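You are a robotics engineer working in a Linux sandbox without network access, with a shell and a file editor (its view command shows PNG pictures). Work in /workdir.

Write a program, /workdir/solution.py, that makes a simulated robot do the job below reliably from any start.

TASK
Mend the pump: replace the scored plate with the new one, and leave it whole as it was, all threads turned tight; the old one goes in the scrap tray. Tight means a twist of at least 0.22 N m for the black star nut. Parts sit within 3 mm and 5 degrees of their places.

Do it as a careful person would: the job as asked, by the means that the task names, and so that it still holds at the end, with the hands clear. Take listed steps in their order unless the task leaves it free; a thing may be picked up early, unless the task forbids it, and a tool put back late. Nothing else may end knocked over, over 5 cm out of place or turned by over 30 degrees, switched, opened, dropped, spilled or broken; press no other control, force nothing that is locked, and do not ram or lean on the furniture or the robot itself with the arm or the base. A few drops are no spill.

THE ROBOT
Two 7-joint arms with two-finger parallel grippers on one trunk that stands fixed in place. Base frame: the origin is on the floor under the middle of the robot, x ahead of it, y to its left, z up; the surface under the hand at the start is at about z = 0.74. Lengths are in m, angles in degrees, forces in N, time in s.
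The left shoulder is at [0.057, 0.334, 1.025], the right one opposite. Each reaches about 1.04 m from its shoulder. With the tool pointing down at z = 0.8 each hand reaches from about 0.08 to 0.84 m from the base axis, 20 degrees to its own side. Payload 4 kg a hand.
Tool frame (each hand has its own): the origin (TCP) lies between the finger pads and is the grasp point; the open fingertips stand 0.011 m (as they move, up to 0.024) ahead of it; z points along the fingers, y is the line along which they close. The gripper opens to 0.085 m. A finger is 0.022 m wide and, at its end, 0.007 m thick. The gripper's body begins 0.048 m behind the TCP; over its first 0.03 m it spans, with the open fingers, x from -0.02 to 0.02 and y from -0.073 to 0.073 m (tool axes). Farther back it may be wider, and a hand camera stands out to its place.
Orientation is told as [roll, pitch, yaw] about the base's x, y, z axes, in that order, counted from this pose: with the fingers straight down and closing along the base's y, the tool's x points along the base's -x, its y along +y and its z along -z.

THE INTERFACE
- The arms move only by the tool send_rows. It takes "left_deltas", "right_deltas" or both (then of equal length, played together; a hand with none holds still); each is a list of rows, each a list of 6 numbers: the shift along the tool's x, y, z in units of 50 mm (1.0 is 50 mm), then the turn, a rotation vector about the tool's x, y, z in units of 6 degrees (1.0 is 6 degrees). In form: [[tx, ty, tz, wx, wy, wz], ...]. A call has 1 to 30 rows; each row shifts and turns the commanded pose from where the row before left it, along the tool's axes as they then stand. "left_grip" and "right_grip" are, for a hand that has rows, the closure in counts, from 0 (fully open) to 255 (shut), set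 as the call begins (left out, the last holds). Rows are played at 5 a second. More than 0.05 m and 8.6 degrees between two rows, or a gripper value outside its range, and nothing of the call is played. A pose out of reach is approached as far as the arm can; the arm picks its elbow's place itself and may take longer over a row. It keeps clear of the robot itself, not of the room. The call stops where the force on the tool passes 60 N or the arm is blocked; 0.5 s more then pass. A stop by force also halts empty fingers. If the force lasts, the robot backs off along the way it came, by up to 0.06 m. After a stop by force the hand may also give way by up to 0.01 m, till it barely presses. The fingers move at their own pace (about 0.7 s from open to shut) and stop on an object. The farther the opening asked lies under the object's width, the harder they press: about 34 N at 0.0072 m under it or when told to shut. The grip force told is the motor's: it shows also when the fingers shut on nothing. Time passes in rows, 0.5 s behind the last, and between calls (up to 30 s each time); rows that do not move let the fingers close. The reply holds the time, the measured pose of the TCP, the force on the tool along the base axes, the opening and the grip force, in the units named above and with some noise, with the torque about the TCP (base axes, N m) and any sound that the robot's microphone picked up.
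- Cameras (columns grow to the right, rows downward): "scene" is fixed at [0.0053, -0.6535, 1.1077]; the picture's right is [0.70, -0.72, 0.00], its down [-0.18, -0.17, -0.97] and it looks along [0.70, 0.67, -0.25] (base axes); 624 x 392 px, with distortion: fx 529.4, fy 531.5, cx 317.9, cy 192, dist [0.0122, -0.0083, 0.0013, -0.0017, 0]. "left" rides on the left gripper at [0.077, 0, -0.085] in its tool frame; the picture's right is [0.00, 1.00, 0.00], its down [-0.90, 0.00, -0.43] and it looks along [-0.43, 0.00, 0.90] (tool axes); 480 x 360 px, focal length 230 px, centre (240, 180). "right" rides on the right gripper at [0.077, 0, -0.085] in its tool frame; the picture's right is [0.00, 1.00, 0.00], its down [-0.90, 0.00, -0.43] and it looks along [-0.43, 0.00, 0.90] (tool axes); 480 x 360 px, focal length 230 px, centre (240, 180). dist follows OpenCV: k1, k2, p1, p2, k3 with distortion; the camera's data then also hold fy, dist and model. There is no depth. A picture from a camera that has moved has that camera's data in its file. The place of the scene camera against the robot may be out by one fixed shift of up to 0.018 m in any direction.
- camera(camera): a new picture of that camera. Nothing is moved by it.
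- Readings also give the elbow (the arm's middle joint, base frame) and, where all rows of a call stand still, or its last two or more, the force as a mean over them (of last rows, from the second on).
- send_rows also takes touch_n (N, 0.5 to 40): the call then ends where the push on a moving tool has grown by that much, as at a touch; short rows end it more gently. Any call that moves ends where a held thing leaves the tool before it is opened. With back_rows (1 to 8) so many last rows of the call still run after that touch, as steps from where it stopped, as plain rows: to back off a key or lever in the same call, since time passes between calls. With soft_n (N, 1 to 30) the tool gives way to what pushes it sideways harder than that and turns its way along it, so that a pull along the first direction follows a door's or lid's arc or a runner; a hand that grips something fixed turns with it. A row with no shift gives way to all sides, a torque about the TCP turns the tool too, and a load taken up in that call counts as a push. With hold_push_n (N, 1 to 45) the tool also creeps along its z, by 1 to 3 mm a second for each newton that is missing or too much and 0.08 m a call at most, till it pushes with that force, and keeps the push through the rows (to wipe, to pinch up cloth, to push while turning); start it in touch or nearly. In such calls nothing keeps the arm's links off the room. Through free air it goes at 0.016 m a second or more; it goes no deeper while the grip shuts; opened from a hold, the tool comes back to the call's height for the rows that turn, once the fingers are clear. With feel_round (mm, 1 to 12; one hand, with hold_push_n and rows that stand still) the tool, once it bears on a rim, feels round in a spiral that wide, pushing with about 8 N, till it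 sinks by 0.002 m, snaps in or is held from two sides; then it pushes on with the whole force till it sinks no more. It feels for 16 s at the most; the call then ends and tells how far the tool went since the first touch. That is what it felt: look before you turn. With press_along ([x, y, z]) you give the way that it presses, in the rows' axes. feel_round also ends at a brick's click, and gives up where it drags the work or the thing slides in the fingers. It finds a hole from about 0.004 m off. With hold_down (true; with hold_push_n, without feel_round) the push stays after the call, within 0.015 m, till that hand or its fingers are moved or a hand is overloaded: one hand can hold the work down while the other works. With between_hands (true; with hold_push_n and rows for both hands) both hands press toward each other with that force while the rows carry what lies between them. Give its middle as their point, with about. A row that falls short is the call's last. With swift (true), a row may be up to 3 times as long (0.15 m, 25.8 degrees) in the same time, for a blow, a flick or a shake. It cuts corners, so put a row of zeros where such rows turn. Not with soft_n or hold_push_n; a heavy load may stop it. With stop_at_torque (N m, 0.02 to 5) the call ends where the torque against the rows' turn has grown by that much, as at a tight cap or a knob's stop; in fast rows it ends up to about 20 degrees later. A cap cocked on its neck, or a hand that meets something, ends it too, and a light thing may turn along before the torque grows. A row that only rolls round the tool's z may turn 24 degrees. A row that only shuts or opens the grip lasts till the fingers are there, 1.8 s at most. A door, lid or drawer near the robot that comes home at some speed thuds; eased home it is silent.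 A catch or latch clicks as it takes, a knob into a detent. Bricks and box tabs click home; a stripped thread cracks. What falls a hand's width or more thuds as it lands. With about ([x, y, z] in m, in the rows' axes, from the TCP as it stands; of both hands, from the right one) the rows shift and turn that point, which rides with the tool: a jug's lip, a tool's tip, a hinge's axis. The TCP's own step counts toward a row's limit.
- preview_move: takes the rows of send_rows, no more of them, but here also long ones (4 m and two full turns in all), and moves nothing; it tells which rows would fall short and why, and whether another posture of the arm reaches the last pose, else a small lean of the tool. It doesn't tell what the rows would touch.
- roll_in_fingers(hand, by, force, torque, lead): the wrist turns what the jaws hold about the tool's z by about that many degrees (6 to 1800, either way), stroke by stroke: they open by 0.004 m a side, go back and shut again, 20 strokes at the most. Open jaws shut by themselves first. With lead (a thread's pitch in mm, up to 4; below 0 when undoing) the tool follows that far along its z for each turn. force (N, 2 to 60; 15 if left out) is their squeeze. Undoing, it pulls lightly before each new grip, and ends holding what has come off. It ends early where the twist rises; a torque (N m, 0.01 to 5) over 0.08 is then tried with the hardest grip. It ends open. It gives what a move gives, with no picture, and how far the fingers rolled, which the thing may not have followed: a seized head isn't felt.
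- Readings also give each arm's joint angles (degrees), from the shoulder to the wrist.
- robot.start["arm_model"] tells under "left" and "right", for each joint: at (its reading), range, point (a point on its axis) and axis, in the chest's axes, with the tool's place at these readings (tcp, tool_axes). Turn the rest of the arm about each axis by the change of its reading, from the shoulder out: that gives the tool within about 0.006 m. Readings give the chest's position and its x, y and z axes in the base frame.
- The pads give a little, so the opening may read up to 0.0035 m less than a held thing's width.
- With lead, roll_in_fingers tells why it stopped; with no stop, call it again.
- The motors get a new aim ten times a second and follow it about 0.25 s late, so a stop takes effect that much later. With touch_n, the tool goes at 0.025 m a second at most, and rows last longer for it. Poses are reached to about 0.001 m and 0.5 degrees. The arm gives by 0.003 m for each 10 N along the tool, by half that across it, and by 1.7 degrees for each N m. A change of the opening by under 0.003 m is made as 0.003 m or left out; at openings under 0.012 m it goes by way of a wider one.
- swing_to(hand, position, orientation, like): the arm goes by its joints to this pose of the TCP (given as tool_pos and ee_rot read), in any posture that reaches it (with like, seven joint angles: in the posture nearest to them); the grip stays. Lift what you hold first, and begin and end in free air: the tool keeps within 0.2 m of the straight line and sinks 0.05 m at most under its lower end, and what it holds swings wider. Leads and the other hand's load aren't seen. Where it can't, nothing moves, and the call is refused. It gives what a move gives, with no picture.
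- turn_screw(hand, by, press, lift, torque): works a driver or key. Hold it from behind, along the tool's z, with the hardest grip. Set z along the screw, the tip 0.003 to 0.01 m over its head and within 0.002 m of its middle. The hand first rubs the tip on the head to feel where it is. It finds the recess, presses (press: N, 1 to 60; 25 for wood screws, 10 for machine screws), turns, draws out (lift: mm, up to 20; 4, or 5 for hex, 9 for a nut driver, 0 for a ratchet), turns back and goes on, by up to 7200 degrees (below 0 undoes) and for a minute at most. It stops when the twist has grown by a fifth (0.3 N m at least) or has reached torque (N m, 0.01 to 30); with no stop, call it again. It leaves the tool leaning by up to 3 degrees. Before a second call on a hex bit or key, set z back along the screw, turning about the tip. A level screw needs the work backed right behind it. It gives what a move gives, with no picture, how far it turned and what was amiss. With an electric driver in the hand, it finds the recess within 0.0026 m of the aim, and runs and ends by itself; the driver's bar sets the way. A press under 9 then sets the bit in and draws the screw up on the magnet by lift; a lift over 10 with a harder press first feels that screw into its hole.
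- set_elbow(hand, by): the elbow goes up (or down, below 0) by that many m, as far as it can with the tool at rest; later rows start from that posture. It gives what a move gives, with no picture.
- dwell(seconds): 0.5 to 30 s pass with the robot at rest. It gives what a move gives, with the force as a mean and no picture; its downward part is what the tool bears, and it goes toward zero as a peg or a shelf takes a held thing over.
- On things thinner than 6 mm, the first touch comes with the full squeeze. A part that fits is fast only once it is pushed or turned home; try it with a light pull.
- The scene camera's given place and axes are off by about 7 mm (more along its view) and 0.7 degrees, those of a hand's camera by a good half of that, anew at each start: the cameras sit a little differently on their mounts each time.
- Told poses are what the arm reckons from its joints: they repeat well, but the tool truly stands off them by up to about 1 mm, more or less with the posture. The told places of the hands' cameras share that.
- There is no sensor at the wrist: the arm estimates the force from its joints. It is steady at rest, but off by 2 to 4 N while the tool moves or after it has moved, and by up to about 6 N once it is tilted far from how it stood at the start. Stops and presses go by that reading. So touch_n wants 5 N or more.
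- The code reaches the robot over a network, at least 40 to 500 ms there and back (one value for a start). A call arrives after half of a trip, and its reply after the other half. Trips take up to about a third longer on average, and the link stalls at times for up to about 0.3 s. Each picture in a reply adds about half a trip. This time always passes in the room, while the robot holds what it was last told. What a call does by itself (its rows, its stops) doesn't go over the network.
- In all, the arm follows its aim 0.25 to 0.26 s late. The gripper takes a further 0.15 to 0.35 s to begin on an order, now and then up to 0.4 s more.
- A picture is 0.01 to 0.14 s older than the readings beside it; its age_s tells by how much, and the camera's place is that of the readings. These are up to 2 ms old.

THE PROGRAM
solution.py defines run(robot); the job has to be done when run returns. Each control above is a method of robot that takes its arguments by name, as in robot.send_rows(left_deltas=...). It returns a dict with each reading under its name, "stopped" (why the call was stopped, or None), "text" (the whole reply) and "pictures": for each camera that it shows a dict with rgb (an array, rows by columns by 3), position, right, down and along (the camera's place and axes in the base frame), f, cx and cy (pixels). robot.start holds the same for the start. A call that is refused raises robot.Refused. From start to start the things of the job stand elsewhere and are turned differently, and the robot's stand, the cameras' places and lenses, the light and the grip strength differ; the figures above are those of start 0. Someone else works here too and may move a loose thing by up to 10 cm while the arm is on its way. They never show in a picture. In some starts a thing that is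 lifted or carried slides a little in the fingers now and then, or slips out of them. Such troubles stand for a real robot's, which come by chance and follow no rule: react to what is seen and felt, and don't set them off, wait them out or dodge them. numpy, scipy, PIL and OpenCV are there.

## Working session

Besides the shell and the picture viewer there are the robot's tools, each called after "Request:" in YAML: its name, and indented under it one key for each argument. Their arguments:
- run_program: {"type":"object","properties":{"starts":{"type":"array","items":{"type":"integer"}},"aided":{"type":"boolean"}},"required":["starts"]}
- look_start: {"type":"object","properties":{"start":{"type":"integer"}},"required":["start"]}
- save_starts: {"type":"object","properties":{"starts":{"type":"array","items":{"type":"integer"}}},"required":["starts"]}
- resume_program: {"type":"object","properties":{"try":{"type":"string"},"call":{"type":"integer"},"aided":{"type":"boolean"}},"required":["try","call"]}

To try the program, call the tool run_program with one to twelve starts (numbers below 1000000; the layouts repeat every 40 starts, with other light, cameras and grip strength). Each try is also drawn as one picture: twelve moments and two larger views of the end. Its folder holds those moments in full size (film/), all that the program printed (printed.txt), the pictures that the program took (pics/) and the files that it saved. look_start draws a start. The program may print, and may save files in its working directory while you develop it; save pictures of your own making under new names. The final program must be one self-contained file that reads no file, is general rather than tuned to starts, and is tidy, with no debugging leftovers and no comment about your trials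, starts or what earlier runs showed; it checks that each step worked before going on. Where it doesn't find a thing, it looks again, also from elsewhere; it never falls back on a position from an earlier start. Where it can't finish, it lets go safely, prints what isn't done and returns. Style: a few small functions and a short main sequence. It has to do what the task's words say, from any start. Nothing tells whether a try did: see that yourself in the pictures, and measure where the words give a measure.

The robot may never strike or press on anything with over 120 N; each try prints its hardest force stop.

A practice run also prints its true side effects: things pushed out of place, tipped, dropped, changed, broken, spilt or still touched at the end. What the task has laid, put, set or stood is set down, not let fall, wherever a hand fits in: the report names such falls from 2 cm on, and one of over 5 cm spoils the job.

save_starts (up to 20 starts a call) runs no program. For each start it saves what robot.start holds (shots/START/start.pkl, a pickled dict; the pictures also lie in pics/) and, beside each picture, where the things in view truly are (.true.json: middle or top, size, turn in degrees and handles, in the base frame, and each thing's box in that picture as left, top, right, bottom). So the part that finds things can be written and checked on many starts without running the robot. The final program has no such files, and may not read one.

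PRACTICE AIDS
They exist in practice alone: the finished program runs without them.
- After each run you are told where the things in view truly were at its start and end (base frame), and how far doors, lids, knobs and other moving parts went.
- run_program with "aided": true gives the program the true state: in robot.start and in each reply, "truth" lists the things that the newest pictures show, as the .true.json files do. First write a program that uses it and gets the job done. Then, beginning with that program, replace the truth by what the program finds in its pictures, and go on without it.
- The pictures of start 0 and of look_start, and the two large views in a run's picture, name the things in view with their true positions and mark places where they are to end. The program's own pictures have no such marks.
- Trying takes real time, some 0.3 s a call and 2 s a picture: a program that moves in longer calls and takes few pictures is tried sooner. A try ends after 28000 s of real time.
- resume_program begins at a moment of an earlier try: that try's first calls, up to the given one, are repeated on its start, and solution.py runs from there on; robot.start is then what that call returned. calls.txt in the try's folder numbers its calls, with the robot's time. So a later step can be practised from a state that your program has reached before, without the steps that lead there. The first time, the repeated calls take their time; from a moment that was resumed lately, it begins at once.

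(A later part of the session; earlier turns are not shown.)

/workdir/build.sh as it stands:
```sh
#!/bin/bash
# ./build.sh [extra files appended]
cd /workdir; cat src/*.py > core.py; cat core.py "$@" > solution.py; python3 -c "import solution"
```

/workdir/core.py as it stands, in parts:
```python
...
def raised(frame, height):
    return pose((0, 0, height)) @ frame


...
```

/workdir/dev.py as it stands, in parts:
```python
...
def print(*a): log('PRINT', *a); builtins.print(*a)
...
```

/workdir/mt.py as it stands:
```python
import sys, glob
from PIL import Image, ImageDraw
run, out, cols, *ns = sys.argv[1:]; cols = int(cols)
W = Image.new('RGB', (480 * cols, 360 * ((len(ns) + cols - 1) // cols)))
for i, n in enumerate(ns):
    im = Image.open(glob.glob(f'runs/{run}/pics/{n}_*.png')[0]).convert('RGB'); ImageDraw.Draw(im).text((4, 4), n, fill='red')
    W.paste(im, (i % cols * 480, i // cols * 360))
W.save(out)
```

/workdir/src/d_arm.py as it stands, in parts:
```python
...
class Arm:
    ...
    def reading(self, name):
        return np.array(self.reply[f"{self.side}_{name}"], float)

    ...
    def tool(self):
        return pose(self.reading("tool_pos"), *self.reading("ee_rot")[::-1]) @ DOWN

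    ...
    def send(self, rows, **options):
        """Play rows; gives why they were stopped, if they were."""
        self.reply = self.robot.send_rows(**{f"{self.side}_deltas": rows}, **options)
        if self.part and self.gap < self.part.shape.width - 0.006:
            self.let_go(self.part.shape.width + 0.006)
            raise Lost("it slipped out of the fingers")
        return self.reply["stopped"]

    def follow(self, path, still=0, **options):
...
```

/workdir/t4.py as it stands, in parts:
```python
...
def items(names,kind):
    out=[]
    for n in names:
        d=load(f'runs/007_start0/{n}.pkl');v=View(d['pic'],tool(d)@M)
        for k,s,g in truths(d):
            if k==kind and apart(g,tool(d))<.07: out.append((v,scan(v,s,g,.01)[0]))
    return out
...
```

View /workdir/v/f1.png

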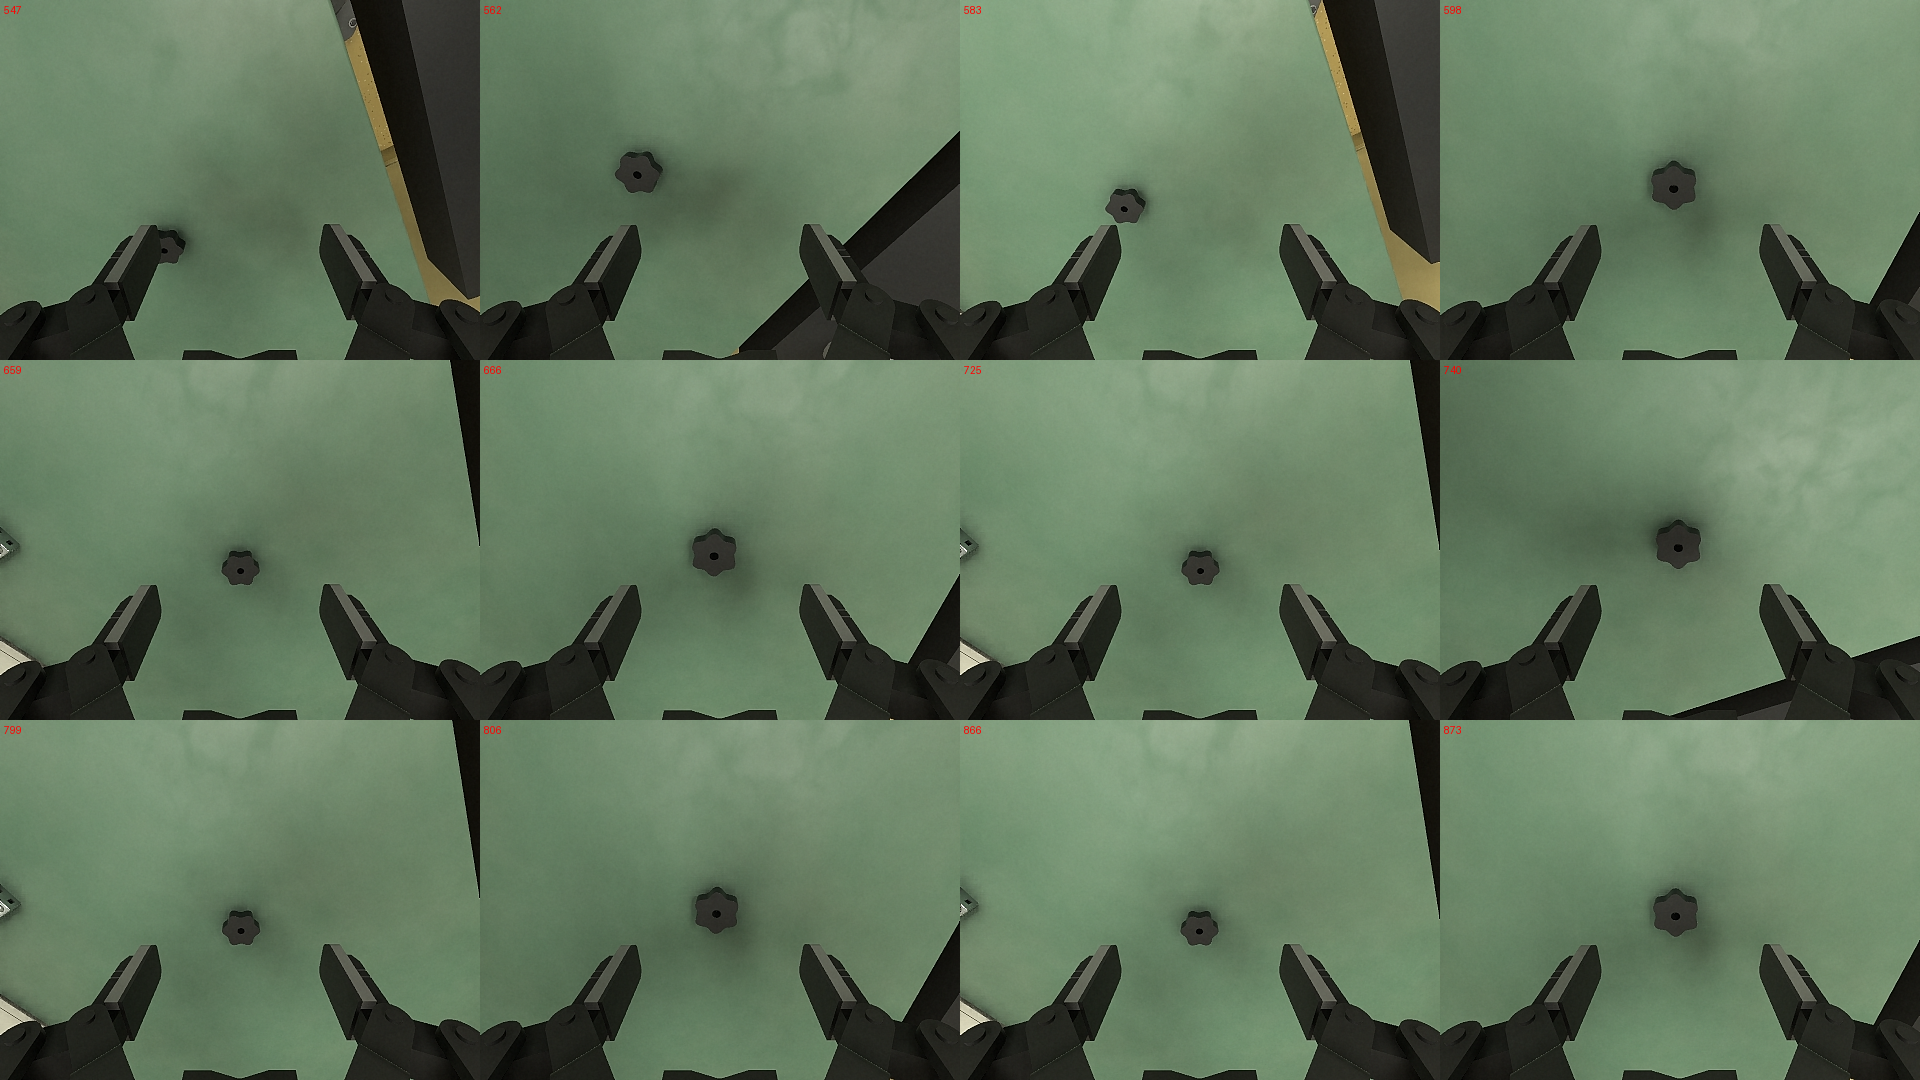

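View /workdir/v/f2.png

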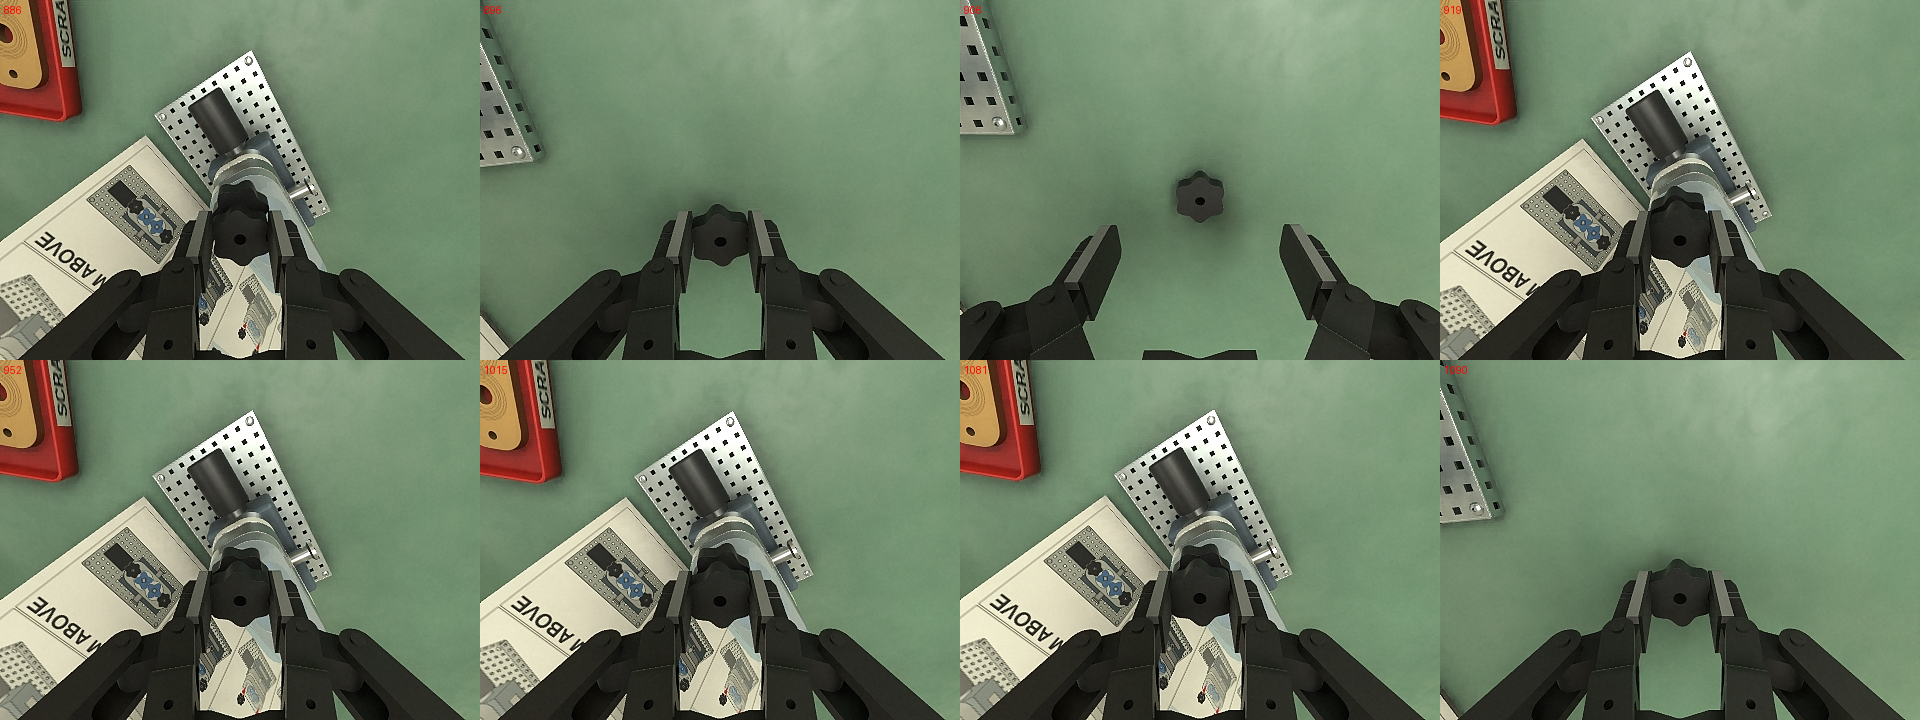

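```bash
cd /workdir && python3 mt.py 042_start3026 v/f1.png 4 446 456 470 495 521 524 531 539; sed -n 408,436p runs/042_start3026/calls.txt | awk '{printf "%s %s %s; ", $1,$2,$4}'
```

```text
408 1064.0 camera; 409 1065.9 send_rows; 410 1067.0 send_rows; 411 1067.2 camera; 412 1068.8 send_rows; 413 1070.1 send_rows; 414 1071.8 send_rows; 415 1073.5 send_rows; 416 1075.5 send_rows; 417 1076.4 send_rows; 418 1077.9 send_rows; 419 1081.5 send_rows; 420 1082.6 send_rows; 421 1082.8 camera; 422 1084.4 send_rows; 423 1085.7 send_rows; 424 1087.0 send_rows; 425 1088.5 send_rows; 426 1105.8 send_rows; 427 1113.5 send_rows; 428 1115.4 send_rows; 429 1117.2 send_rows; 430 1122.5 send_rows; 431 1127.2 send_rows; 432 1128.2 send_rows; 433 1129.2 send_rows; 434 1129.5 camera; 435 1132.4 send_rows; 436 1133.3 send_rows; 
```

View /workdir/v/f1.png

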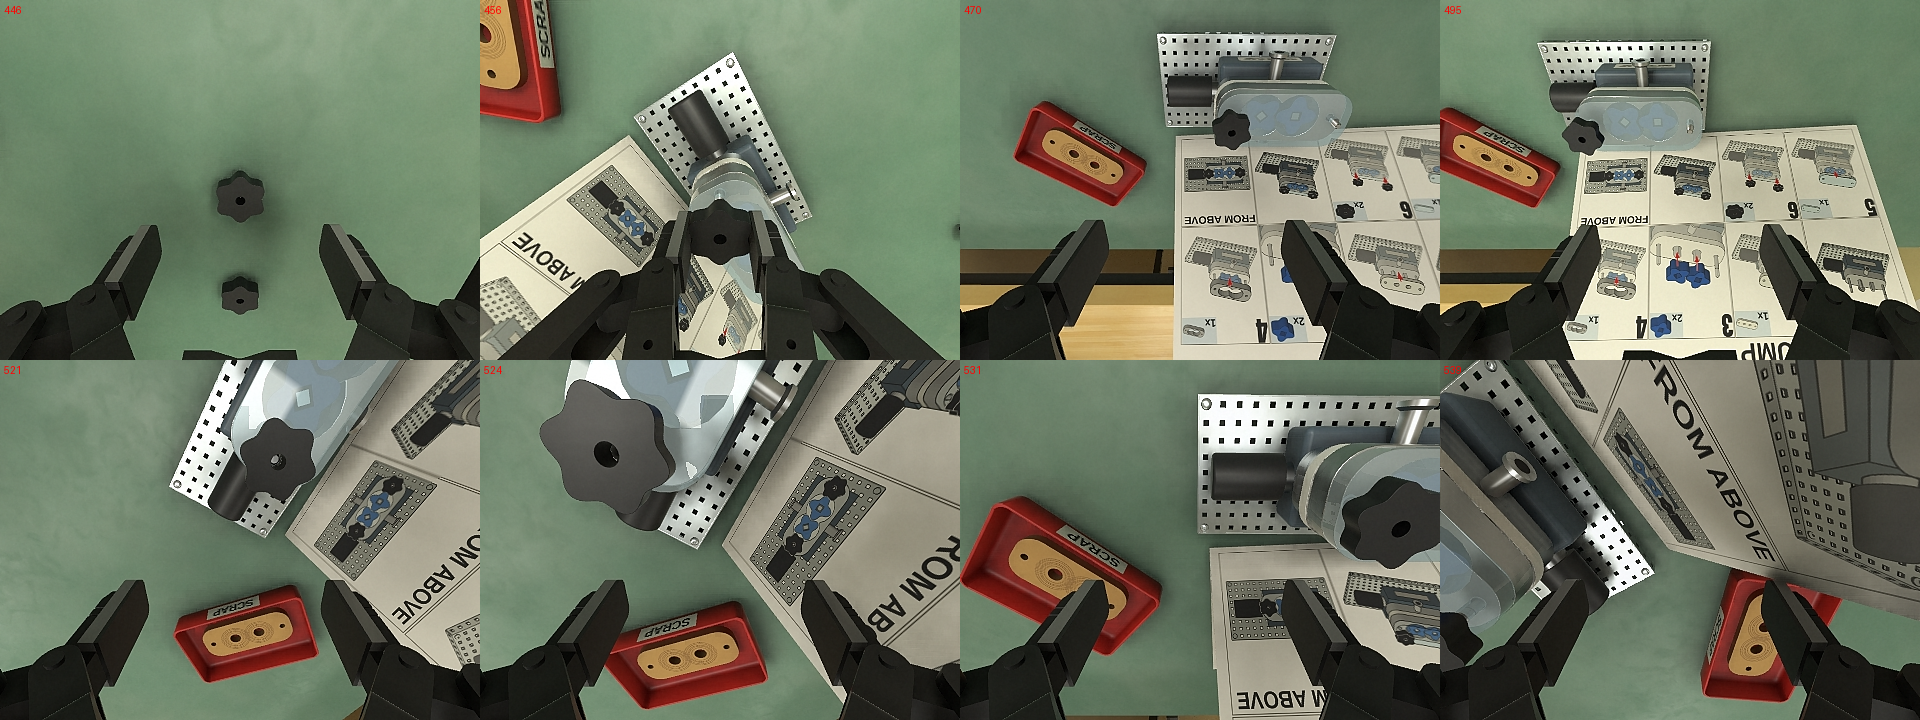

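```bash
cd /workdir
cat > solution.py <<'E'
def run(robot):
    r = robot.start; s = 'left'
    print(r['clock'], r[s+'_tool_pos'], r[s+'_ee_rot'], 'F', r[s+'_wrist_force'], 'gap', r[s+'_finger_gap'], 'q', r[s+'_joint angles'])
    print('   ', {k: str(v)[:170] for k, v in r.items() if not k.startswith(('left', 'right', 'chest', 'text', 'truth', 'pictures', 'clock', 'arm_model', 'stopped in')) and v})
    robot.camera(camera=s)
E
```

```text
(no output)
```

Request:
resume_program:
  try: "042_start3026"
  call: 425

```text
start 3026: the program ran to its end; ended at 1089 s after 1 calls; force stops 0; side effects: pump nut1 is still touched; picture: runs/043_start3026/film.png
truly, at the start (base frame, m): new plate middle [0.533, 0.199, 0.745], turned 49.0 degrees; blue rotor middle [0.64, 0.037, 0.834], turned -90.0 degrees; blue rotor middle [0.64, 0.003, 0.834], turned -45.0 degrees; steel rotor housing middle [0.64, 0.02, 0.834], turned -90.0 degrees; clear pump cover middle [0.64, 0.02, 0.849], turned -90.0 degrees; black star nut middle [0.64, 0.07, 0.863], turned -90.0 degrees; black star nut middle [0.64, -0.03, 0.863], turned -90.0 degrees; scored plate middle [0.64, 0.02, 0.82], turned -90.0 degrees; pump scrap top [0.756, -0.242, 0.744], turned -130.0 degrees; batter pump leaflet middle [0.797, 0.122, 0.873], turned -88.0 degrees
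truly, at the end (base frame, m): new plate middle [0.64, 0.02, 0.82], turned 90.0 degrees; blue rotor middle [0.64, 0.037, 0.834], turned -90.0 degrees; blue rotor middle [0.64, 0.003, 0.834], turned -45.0 degrees; steel rotor housing middle [0.64, 0.02, 0.834], turned -91.0 degrees; clear pump cover middle [0.64, 0.021, 0.849], turned -90.0 degrees; black star nut middle [0.409, 0.221, 0.748], turned 120.0 degrees; black star nut middle [0.64, -0.03, 0.869], turned 91.0 degrees; scored plate middle [0.755, -0.242, 0.749], turned -130.0 degrees; pump scrap top [0.756, -0.242, 0.744], turned -130.0 degrees; batter pump leaflet middle [0.802, 0.121, 0.873], turned -87.0 degrees; scrap tray middle [0.756, -0.242, 0.755], turned -130.0 degrees
1088.5 [0.6405, -0.029, 0.8854] [-0.3, 0.9, 60.5] F [-0.2, 0.9, 0.6] gap 0.0328 q [26.2, 62.4, -19.7, 34.6, 16.6, 84.3, 82.3]
    {'stopped': "stopped in row 4 (left hand): the force on the tool changed by as much as was asked; the commanded pose now lies on the row's line, as far along as the tool got"}
```

Request:
resume_program:
  try: "042_start3026"
  call: 426

```text
start 3026: the program ran to its end; ended at 1106 s after 1 calls; force stops 0; side effects: pump nut1 is still touched; picture: runs/044_start3026/film.png
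truly, at the start (base frame, m): new plate middle [0.533, 0.199, 0.745], turned 49.0 degrees; blue rotor middle [0.64, 0.037, 0.834], turned -90.0 degrees; blue rotor middle [0.64, 0.003, 0.834], turned -45.0 degrees; steel rotor housing middle [0.64, 0.02, 0.834], turned -90.0 degrees; clear pump cover middle [0.64, 0.02, 0.849], turned -90.0 degrees; black star nut middle [0.64, 0.07, 0.863], turned -90.0 degrees; black star nut middle [0.64, -0.03, 0.863], turned -90.0 degrees; scored plate middle [0.64, 0.02, 0.82], turned -90.0 degrees; pump scrap top [0.756, -0.242, 0.744], turned -130.0 degrees; batter pump leaflet middle [0.797, 0.122, 0.873], turned -88.0 degrees
truly, at the end (base frame, m): new plate middle [0.64, 0.02, 0.82], turned 90.0 degrees; blue rotor middle [0.64, 0.037, 0.834], turned -90.0 degrees; blue rotor middle [0.64, 0.003, 0.834], turned -45.0 degrees; steel rotor housing middle [0.64, 0.02, 0.834], turned -91.0 degrees; clear pump cover middle [0.64, 0.021, 0.849], turned -90.0 degrees; black star nut middle [0.409, 0.221, 0.748], turned 120.0 degrees; black star nut middle [0.64, -0.03, 0.869], turned 92.0 degrees; scored plate middle [0.755, -0.242, 0.749], turned -130.0 degrees; pump scrap top [0.756, -0.242, 0.744], turned -130.0 degrees; batter pump leaflet middle [0.802, 0.121, 0.873], turned -87.0 degrees; scrap tray middle [0.756, -0.242, 0.755], turned -130.0 degrees
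1105.8 [0.6405, -0.0289, 0.8838] [-0.5, 1.1, 57.3] F [10.3, -4.7, 5.7] gap 0.0323 q [25.9, 62.2, -20.0, 35.3, 16.6, 83.6, 85.4]
    {'the left tool went since the first touch': '[0.0, 0.0001, -0.0015]'}
```

Request:
resume_program:
  try: "042_start3026"
  call: 427

```text
start 3026: the program ran to its end; ended at 1114 s after 1 calls; force stops 0; side effects: pump nut1 is still touched; picture: runs/045_start3026/film.png
truly, at the start (base frame, m): new plate middle [0.533, 0.199, 0.745], turned 49.0 degrees; blue rotor middle [0.64, 0.037, 0.834], turned -90.0 degrees; blue rotor middle [0.64, 0.003, 0.834], turned -45.0 degrees; steel rotor housing middle [0.64, 0.02, 0.834], turned -90.0 degrees; clear pump cover middle [0.64, 0.02, 0.849], turned -90.0 degrees; black star nut middle [0.64, 0.07, 0.863], turned -90.0 degrees; black star nut middle [0.64, -0.03, 0.863], turned -90.0 degrees; scored plate middle [0.64, 0.02, 0.82], turned -90.0 degrees; pump scrap top [0.756, -0.242, 0.744], turned -130.0 degrees; batter pump leaflet middle [0.797, 0.122, 0.873], turned -88.0 degrees
truly, at the end (base frame, m): new plate middle [0.64, 0.02, 0.82], turned 90.0 degrees; blue rotor middle [0.64, 0.037, 0.834], turned -90.0 degrees; blue rotor middle [0.64, 0.003, 0.834], turned -45.0 degrees; steel rotor housing middle [0.64, 0.02, 0.834], turned -91.0 degrees; clear pump cover middle [0.64, 0.021, 0.849], turned -90.0 degrees; black star nut middle [0.409, 0.221, 0.748], turned 120.0 degrees; black star nut middle [0.64, -0.03, 0.869], turned 5.0 degrees; scored plate middle [0.755, -0.242, 0.749], turned -130.0 degrees; pump scrap top [0.756, -0.242, 0.744], turned -130.0 degrees; batter pump leaflet middle [0.802, 0.121, 0.873], turned -87.0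 degrees; scrap tray middle [0.756, -0.242, 0.755], turned -130.0 degrees
1113.5 [0.6442, -0.0028, 0.88] [0.1, -0.6, 84.6] F [5.4, 24.5, 1.0] gap 0.0 q [25.7, 60.6, -14.5, 38.4, 13.2, 82.3, 60.6]
    {}
```

```bash
cd /workdir && ./build.sh; ls runs/04[345]_*/pics
```

```text
runs/043_start3026/pics:
462_left.json
462_left.png

runs/044_start3026/pics:
464_left.json
464_left.png

runs/045_start3026/pics:
465_left.json
465_left.png
```

```bash
cd /workdir
cat > x_soft.py <<'E'


MODE = 'plain'
def run(robot):
    np.set_printoptions(suppress=True, precision=1, linewidth=250)
    arm = Arm(robot, 'left')
    def show(tag):
        print(tag, arm.tool[:3, 3] * 1e3, arm.reading('ee_rot'), 'F', arm.reading('wrist_force'), 'gap', round(arm.gap * 1e3, 1), str(arm.reply['stopped'] or '')[:50])
    show('start')
    o = dict(hold_push_n=6) if MODE == 'plain' else dict(hold_push_n=6, soft_n=4)
    for by in (-64, -64, 64, 64, 48):
        arm.send([[0, 0, 0, 0, 0, np.sign(by) * 8 / 6]] * (abs(by) // 8), **o); show(by)
    grip = arm.tool
    arm.follow([grip, raised(grip, 0.011)], still=5); show('pull')
E
sed -i "s/^MODE = .*/MODE = 'soft'/" x_soft.py; ./build.sh x_soft.py
```

```text
(no output)
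```

Request:
resume_program:
  try: "042_start3026"
  call: 426

```text
start 3026: the program ran to its end; ended at 1119 s after 6 calls; force stops 0; side effects: pump cover is still touched; pump nut1 is still touched; picture: runs/046_start3026/film.png
truly, at the start (base frame, m): new plate middle [0.533, 0.199, 0.745], turned 49.0 degrees; blue rotor middle [0.64, 0.037, 0.834], turned -90.0 degrees; blue rotor middle [0.64, 0.003, 0.834], turned -45.0 degrees; steel rotor housing middle [0.64, 0.02, 0.834], turned -90.0 degrees; clear pump cover middle [0.64, 0.02, 0.849], turned -90.0 degrees; black star nut middle [0.64, 0.07, 0.863], turned -90.0 degrees; black star nut middle [0.64, -0.03, 0.863], turned -90.0 degrees; scored plate middle [0.64, 0.02, 0.82], turned -90.0 degrees; pump scrap top [0.756, -0.242, 0.744], turned -130.0 degrees; batter pump leaflet middle [0.797, 0.122, 0.873], turned -88.0 degrees
truly, at the end (base frame, m): new plate middle [0.64, 0.02, 0.82], turned 90.0 degrees; blue rotor middle [0.64, 0.037, 0.834], turned -90.0 degrees; blue rotor middle [0.64, 0.003, 0.834], turned -45.0 degrees; steel rotor housing middle [0.64, 0.02, 0.834], turned -91.0 degrees; clear pump cover middle [0.641, 0.021, 0.849], turned -90.0 degrees; black star nut middle [0.409, 0.221, 0.748], turned 120.0 degrees; black star nut middle [0.64, -0.03, 0.868], turned -81.0 degrees; scored plate middle [0.755, -0.242, 0.749], turned -130.0 degrees; pump scrap top [0.756, -0.242, 0.744], turned -130.0 degrees; batter pump leaflet middle [0.802, 0.121, 0.873], turned -87.0 degrees; scrap tray middle [0.756, -0.242, 0.755], turned -130.0 degrees
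start [640.5 -28.9 883.8] [-0.5  1.1 57.3] F [10.3 -4.7  5.7] gap 32.3 
-64 [639.3 -28.3 880.2] [  0.9   0.5 120.7] F [-0.5  0.9  4.4] gap 33.2 
-64 [640.2 -29.8 878.6] [   0.8   -0.6 -175.9] F [ 0.3 -0.5  6.1] gap 33.6 
64 [640.2 -29.7 878.4] [  0.8   0.  121.5] F [-0.3 -1.7  6.1] gap 33.6 
64 [640.4 -29.7 878.3] [ 0.2  0.8 57.4] F [-0.1 -1.5  5.1] gap 33.6 
48 [640.5 -29.9 878.3] [0.2 1.2 9.3] F [ 1.9 -1.8  6.4] gap 33.6 
pull [640.6 -29.9 878.3] [0.2 1.4 9.2] F [ 3.5 -1.9 -6.4] gap 33.6
```

```bash
cd /workdir && sed -i "s/^MODE = .*/MODE = 'plain'/" x_soft.py; ./build.sh x_soft.py
```

```text
(no output)
```

Request:
resume_program:
  try: "042_start3026"
  call: 426

```text
start 3026: the program ran to its end; ended at 1119 s after 6 calls; force stops 0; side effects: pump cover is still touched; pump nut1 is still touched; picture: runs/047_start3026/film.png
truly, at the start (base frame, m): new plate middle [0.533, 0.199, 0.745], turned 49.0 degrees; blue rotor middle [0.64, 0.037, 0.834], turned -90.0 degrees; blue rotor middle [0.64, 0.003, 0.834], turned -45.0 degrees; steel rotor housing middle [0.64, 0.02, 0.834], turned -90.0 degrees; clear pump cover middle [0.64, 0.02, 0.849], turned -90.0 degrees; black star nut middle [0.64, 0.07, 0.863], turned -90.0 degrees; black star nut middle [0.64, -0.03, 0.863], turned -90.0 degrees; scored plate middle [0.64, 0.02, 0.82], turned -90.0 degrees; pump scrap top [0.756, -0.242, 0.744], turned -130.0 degrees; batter pump leaflet middle [0.797, 0.122, 0.873], turned -88.0 degrees
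truly, at the end (base frame, m): new plate middle [0.64, 0.02, 0.82], turned 90.0 degrees; blue rotor middle [0.64, 0.037, 0.834], turned -90.0 degrees; blue rotor middle [0.64, 0.003, 0.834], turned -45.0 degrees; steel rotor housing middle [0.64, 0.02, 0.834], turned -91.0 degrees; clear pump cover middle [0.64, 0.021, 0.849], turned -90.0 degrees; black star nut middle [0.409, 0.221, 0.748], turned 120.0 degrees; black star nut middle [0.64, -0.03, 0.868], turned -82.0 degrees; scored plate middle [0.755, -0.242, 0.749], turned -130.0 degrees; pump scrap top [0.756, -0.242, 0.744], turned -130.0 degrees; batter pump leaflet middle [0.802, 0.121, 0.873], turned -87.0 degrees; scrap tray middle [0.756, -0.242, 0.755], turned -130.0 degrees
start [640.5 -28.9 883.8] [-0.5  1.1 57.3] F [10.3 -4.7  5.7] gap 32.3 
-64 [637.2 -24.8 880.9] [  0.7   0.8 120.6] F [2.6 0.3 4.6] gap 33.2 
-64 [629.7 -30.4 878.8] [   1.1   -1.  -176.3] F [-10.9  -0.7   6.8] gap 33.6 
64 [634.5 -20.5 878.4] [  0.9  -0.2 121.4] F [-7.4  7.9  6.2] gap 33.6 
64 [645.9 -20.2 878.3] [-0.2  0.5 58.2] F [17.1  1.3  4.9] gap 33.2 
48 [650.8 -27.5 878.6] [-1.1 -0.8 10.3] F [ 29.3 -10.3   3.6] gap 33.2 
pull [650.8 -27.5 878.6] [-1.2 -1.  10. ] F [27.5 -8.8 -8.4] gap 33.2
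```

```bash
cd /workdir && ./build.sh
```

```text
(no output)
```

```bash
cd /workdir && cat src/f_skills.py
```

```text
# ---------------------------------------------------------------- handling the parts

TIGHT = 0.4  # N m at the wrist


def over_pegs(part, frame):
    """How far above a pose on the pump a part is free of its studs or shaft."""
    pegs = ROTOR_TOP if part.shape is ROTOR else STUD_TOP
    return max(0, pegs + part.shape.height - frame[2, 3])


def plan_grip(bench, arm, part):
    """The grip and opening that leave the most room round the hand, and that room."""
    shape = part.shape
    if part.on_pegs():
        return tool_for(arm, shape, part.pose), shape.width + (0.008 if shape is ROTOR else 0.014), 1
    shifts = np.arange(-0.04, 0.041, 0.01) if shape.outline is SLAB else [0]
    options = []
    for (rank, frame), shift, lift, spare in product(enumerate(turns_of(arm, shape, part.pose)), shifts,
                                                     (0, shape.boss or 0.003), (0.016, 0.008)):
        tool = arm.leaning(frame @ pose((shift, 0, lift)) @ grip_on(shape))
        hand = hand_points(shape.width + spare)
        points = apply(tool, np.vstack([hand, hand - [0, 0, 0.02]]))
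        beside, above = bench.distances(points, part)
        room = np.maximum(beside, 3 * above + 0.003).min()
        twisted = abs(wrap(heading(frame) - 120 * arm.sign)) > 145
        merit = (min(room, 0.008) - 0.05 * abs(shift) - 0.5 * lift + 0.1 * spare - 0.0002 * rank
                 - 0.1 * bench.behind_pump(points) - twisted)
        options.append((merit, tool, shape.width + spare, room))
    return max(options, key=lambda option: option[0])[1:]


def way_out(bench, part):
    """The shift along the table that frees a part best, and tips it if it is on edge."""
    rim, normal = apply(part.pose, part.shape.rim[::3, :3]), part.pose[:2, 2]

    def merit(way):
        squeeze = min(bench.room(rim + share * way, part).min() for share in (0.25, 0.5, 0.75, 1))
        return (min(bench.elbow_room(part, pose(way) @ part.pose), 0.03) + 3 * min(squeeze + 0.002, 0)
                + min(abs(way[:2] @ normal), 0.05) * abs(way[:2] @ normal) / norm(way)
                - 0.05 * norm(way) - 0.3 * bench.behind_pump(rim + way))

    ways = product(range(0, 360, 15), (0.025, 0.05, 0.08, 0.12))
    return max((apply(pose(yaw=turn), (length, 0, 0)) for turn, length in ways), key=merit)


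def drag(bench, arm, part):
    """With the shut fingertips, press on a part and draw it into the open, or push it off its edge."""
    way, hand = way_out(bench, part), hand_points(0)
    top = apply(part.pose, part.shape.rim[:, :3])[:, 2].max()
    tip, stroke, press = apply(part.pose, part.shape.core).mean(axis=0) - [0, 0, 0.005], way, {"hold_push_n": 8}
    run_up = np.append(tip[:2], top - 0.007) - 0.03 * way / norm(way)
    if tilt(part.pose) > 80 and bench.room(run_up + hand * [1, 1, -1] + [0, 0, fingertip(0)], part).min() > 0.003:
        tip, stroke, press = run_up, 0.06 * way / norm(way), {}

    def merit(tool):
        points = apply(tool, hand) + [0, 0, 0.015]
        room = bench.room(np.vstack([points, points + stroke]), part).min()
        return min(room, 0.01) - 0.1 * bench.behind_pump(points)

    tool = max((pose(tip + [0, 0, fingertip(0)], yaw * arm.sign) @ DOWN for yaw in range(0, 241, 15)), key=merit)
    above = raised(tool, top + 0.025 - tip[2])
    arm.open_to(0)
    bench.travel(arm, raised(above, max(0, bench.clear_height(hand, above, part) - above[2, 3])))
    arm.feel_to(tool, 6)
    arm.move(arm.leaning(pose(stroke) @ arm.tool), 0.005, **press)
    part.pose = pose(way) @ part.pose


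def roll(arm, **options):
    arm.reply = arm.robot.roll_in_fingers(hand=arm.side, **options)
    return arm.reply["stopped"] or ""


def comes_away(arm, pull):
    """Whether what the jaws grip follows a short pull; if not, the hand goes back."""
    grip, pulled = arm.tool, raised(arm.tool, pull)
    arm.follow([grip, pulled], still=5)
    if (arm.tool - grip)[2, 3] > 0.003:
        return True
    arm.follow([pulled, grip])
    return False


def undo(arm, nut):
    """Unscrew a nut, unless a light pull shows that it only rests on its stud."""
    if not nut.seated():
        arm.open_to(0)
        if comes_away(arm, 0.005):
            return
    if not any("come off" in roll(arm, by=-1800, lead=-1, force=30) for _ in range(5)):
        raise Lost("it did not come off its stud")


def start_thread(arm):
    """Press the held nut on its stud, turn it back and then on; tells whether it has caught."""
    nut, back = arm.tool @ arm.hold, 80 + 50 * arm.sign  # as the wrist's range allows
    turns = np.r_[0:back:8, back:back - 180:-8]
    arm.follow([nut @ pose(yaw=turn) @ inv(arm.hold) for turn in turns], hold_push_n=6)
    return not comes_away(arm, 0.011)  # half of this only takes the push off


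def tighten(arm, nut):
    """Screw a started nut down with a fresh grip on its axis, and try it a second time."""
    arm.let_go(0.048)
    arm.rise(0.008)
    arm.move(pose(nut.home[:3, 3] + [0, 0, 0.0055], heading(arm.tool @ DOWN)) @ grip_on(NUT))
    reached = 0
    for _ in range(6):
        if reached < 2:
            reached += "torque" in roll(arm, by=1800, lead=1, force=20, torque=TIGHT)
    nut.tight = reached > 0
    arm.back_off(HOVER)


def pick(bench, arm, part, tool, gap):
    """Close on a part, undo it if it is a nut on its stud, and lift it clear."""
    arm.open_to(gap)
    bench.travel(arm, tool @ pose((0, 0, -HOVER)))
    if arm.feel_to(tool @ pose((0, 0, -0.02)), still=1) > 0.003 or arm.feel_to(tool) > 0.003:
        raise Lost("the fingers met something")
    hold = inv(arm.tool) @ part.pose
    hold = hold @ pose(yaw=-round(wrap(heading(DOWN @ hold)) / part.shape.period) * part.shape.period)
    if part.shape is NUT and part.on_pegs():
        undo(arm, part)
    if not arm.shut_on(part, hold):
        raise Lost("the jaws missed it")
    on_pump = apart(part.pose, bench.pump) < 0.07 and part.pose[2, 3] > PLATE_TOP - 0.005
    arm.rise(0.004 + on_pump * over_pegs(part, arm.tool @ hold), 0.005)
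    arm.rise(0.015 if on_pump else 0.03)


def turn_over(bench, giver):
    """Pass a nut to the other hand, face to face, which turns it over; gives the hand that has it."""
    part, taker = giver.part, bench.other_arm(giver)
    middle = pose((0.44, bench.pump[1, 3] - 0.16, 0.87))  # there the left elbow stays clear of the wall
    taker.open_to(0.052)
    for arm, side in ((giver, 0.02), (taker, 0.08)):
        upright = pose(yaw=40 + 40 * arm.sign) @ DOWN
        arm.follow(bench.route(arm, middle @ pose((0, 0.2 * arm.sign, 0)) @ upright))
        arm.move(middle @ pose((0, side * arm.sign, 0), roll=-90 * arm.sign) @ upright, still=2)
    if tilt(inv(giver.tool) @ taker.tool) < 3:
        top = apply(giver.tool @ giver.hold, (0, 0, NUT.boss - NUT.height))
        grip = pose(top - taker.tool[:3, 3]) @ taker.tool @ inv(DOWN) @ grip_on(NUT)
        taker.move(grip @ pose((0, 0, -0.025)), 0.01, still=2)
        taker.feel_to(grip)
        if taker.shut_on(part, inv(grip_on(NUT))):
            giver.let_go(0.052)
            part.inverted = False
    holder = taker if taker.part else giver
    bench.other_arm(holder).back_off(HOVER)
    return holder


def fetch(bench, part, arm):
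    """Take a part from wherever it is, with the given arm if that reaches; gives the arm that has it."""
    arm = arm if part.on_pegs() or bench.reaches(arm, part.pose) else bench.nearest_arm(part.pose)
    for _ in range(3 * (tilt(part.pose) < 45)):
        thought = part.pose
        if not look(bench, arm, part, thought, level(plan_grip(bench, arm, part)[0] @ DOWN) @ DOWN):
            raise Lost("it is not where it was")
        if norm((part.pose - thought)[:3, 3]) < 0.008:
            break
    tool, gap, room = plan_grip(bench, arm, part)
    if room < 0.002 or tilt(part.pose) > 45:
        drag(bench, arm, part)
        raise Lost("it had to be moved for a grip")
    pick(bench, arm, part, tool, gap)
    return arm


def holds_squarely(arm):
    off = arm.hold @ grip_on(arm.part.shape)
    return abs(off[0, 3]) < 0.012 and abs(off[2, 3]) < 0.0025 and tilt(off) < 3


def look_in_hand(arm):
    """Measure how the held part sits between the fingers."""
    part, view, thought = arm.part, arm.view(), arm.tool @ arm.hold
    guess, _ = scan(view, part.shape, thought, 0.012)[0]
    turn = heading(inv(thought) @ guess)
    guess = guess @ pose(yaw=wrap(turn, part.shape.period) - turn)
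    frame, sure = max((part.fit([view], start, HELD) for start in (thought, guess)), key=lambda fit: fit[1])
    if sure > 1.2:
        arm.hold = inv(arm.tool) @ frame


def carry_over(bench, arm, goal, height):
    """Bring the held part over a goal; gives the like-looking goal that suits the arm."""
    goal = turns_of(arm, arm.part.shape, goal)[0]
    bench.travel(arm, raised(goal, height) @ inv(arm.hold))
    look_in_hand(arm)
    return goal


def lower(arm, goal, stages=()):
    """Lower the held part onto a goal, settling at some heights; gives how far it stays above."""
    tool = goal @ inv(arm.hold)
    if all(arm.feel_to(raised(tool, height), still=2) < 0.003 for height in stages):
        arm.feel_to(raised(tool, -0.008), 6)
    return (arm.tool @ arm.hold - goal)[2, 3]


def release(arm):
    arm.let_go(arm.part.shape.width + 0.009)
    arm.back_off(HOVER)


def park(bench, arm, takers):
    """Set the held part down on the table, where the takers reach it."""
    part, refused = arm.part, []
    while len(refused) < 4:
        spot = carry_over(bench, arm, bench.free_spot(part, takers, refused), 0.035)
        if lower(arm, spot) < 0.007:
            release(arm)
            part.pose = pose((*part.pose[:2, 3], spot[2, 3]), heading(part.pose))
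            return
        refused.append(spot)
        arm.rise(0.03)
    raise Failed("no free place was found on the table")


def lay_in_tray(bench, arm):
    tray = level(bench.tray.pose)
    goal = carry_over(bench, arm, raised(tray, TRAY_FLOOR + PLATE.height - tray[2, 3]), 0.06)
    if lower(arm, goal) < 0.014:
        release(arm)
    else:
        arm.rise(0.06)


def seat(bench, arm):
    """Fit the held part in its place on the pump and look at it there, or else lift it off again."""
    part = arm.part
    free, allowed = over_pegs(part, part.home), 0.0073 if part.shape is NUT else 0.0025
    goal = carry_over(bench, arm, part.home, free + 0.015)
    above = lower(arm, goal, free + np.array([0.008, 0.004, 0.002]))
    for _ in range(4):
        if above > allowed:
            arm.send([[0.0] * 6] * 5, hold_push_n=10, feel_round=2.5)
            above = (arm.tool @ arm.hold - goal)[2, 3]
    if above > allowed or part.shape is NUT and not start_thread(arm):
        arm.rise(max(0, free - above) + 0.015, 0.005)
        return
    if part.shape is NUT:
        tighten(arm, part)
    else:
        release(arm)
    part.pose = goal
    find(bench, part, arm)


def handle(bench, part, arm, deliver, done):
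    """Fetch a part and deliver it with an arm, by way of the table if need be, until that is done."""
    for _ in range(12):
        try:
            holder = fetch(bench, part, arm)
            if part.inverted:
                holder = turn_over(bench, holder)
            elif deliver and holder is arm and holds_squarely(arm):
                deliver(bench, arm)
            if holder.part:
                park(bench, holder, [holder, arm])
        except Lost as trouble:
            print(f"Looking for the {part.name} again: {trouble}.")
            for hand in bench.arms:
                if apart(hand.tool, hand.rest) > 0.03:
                    hand.back_off(HOVER)
            search(bench, part, part.pose)
        if done():
            return
    raise Failed(f"the {part.name} could not be put in its place")


# ---------------------------------------------------------------- the job

def take_off(bench, part):
    handle(bench, part, part.arm, None, part.on_table)


def put_on(bench, part):
    handle(bench, part, part.arm, seat, part.seated)


def in_tray(bench, plate):
    """Look at the tray; tells whether the plate lies in it."""
    arm = bench.nearest_arm(bench.tray.pose)
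    was_near = apart(plate.pose, bench.tray.pose) < 0.12
    find(bench, bench.tray, arm)
    if was_near:
        find(bench, plate, arm)
    corners = apply(inv(bench.tray.pose) @ plate.pose, PLATE.rim[:, :3])
    return (abs(corners[:, :2]) < [0.086, 0.056]).all() and corners[:, 2].max() < -0.005


def scrap(bench, plate):
    arm = bench.nearest_arm(bench.tray.pose)
    if not bench.reaches(arm, plate.pose):
        handle(bench, plate, plate.arm, lambda bench, holder: park(bench, holder, bench.arms), plate.on_table)
    handle(bench, plate, arm, lay_in_tray, lambda: in_tray(bench, plate))


def clear_hands(bench):
    """Set down what is still held, and take both hands away."""
    for arm in sorted(bench.arms, key=lambda arm: -apart(arm.tool, arm.rest)):
        try:
            if arm.part:
                park(bench, arm, [arm])
            bench.travel(arm, arm.rest)
        except (Failed, Lost, arm.robot.Refused) as trouble:
            print(f"The {arm.side} hand is not clear: {trouble}.")


def run(robot):
    bench = Bench(robot)
    try:
        survey(bench)
        for part in (*bench.nuts, bench.cover, bench.housing):
            take_off(bench, part)
        find_rotors(bench)
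        for rotor in bench.rotors:
            take_off(bench, rotor)
        scrap(bench, bench.old_plate)
        for part in (bench.new_plate, *bench.rotors[::-1], bench.housing, bench.cover, *bench.nuts):
            put_on(bench, part)
        if not in_tray(bench, bench.old_plate):
            scrap(bench, bench.old_plate)
        print("The pump is mended.")
    except (Failed, robot.Refused) as trouble:
        print(f"Not done: {trouble}.")
    finally:
        clear_hands(bench)
```

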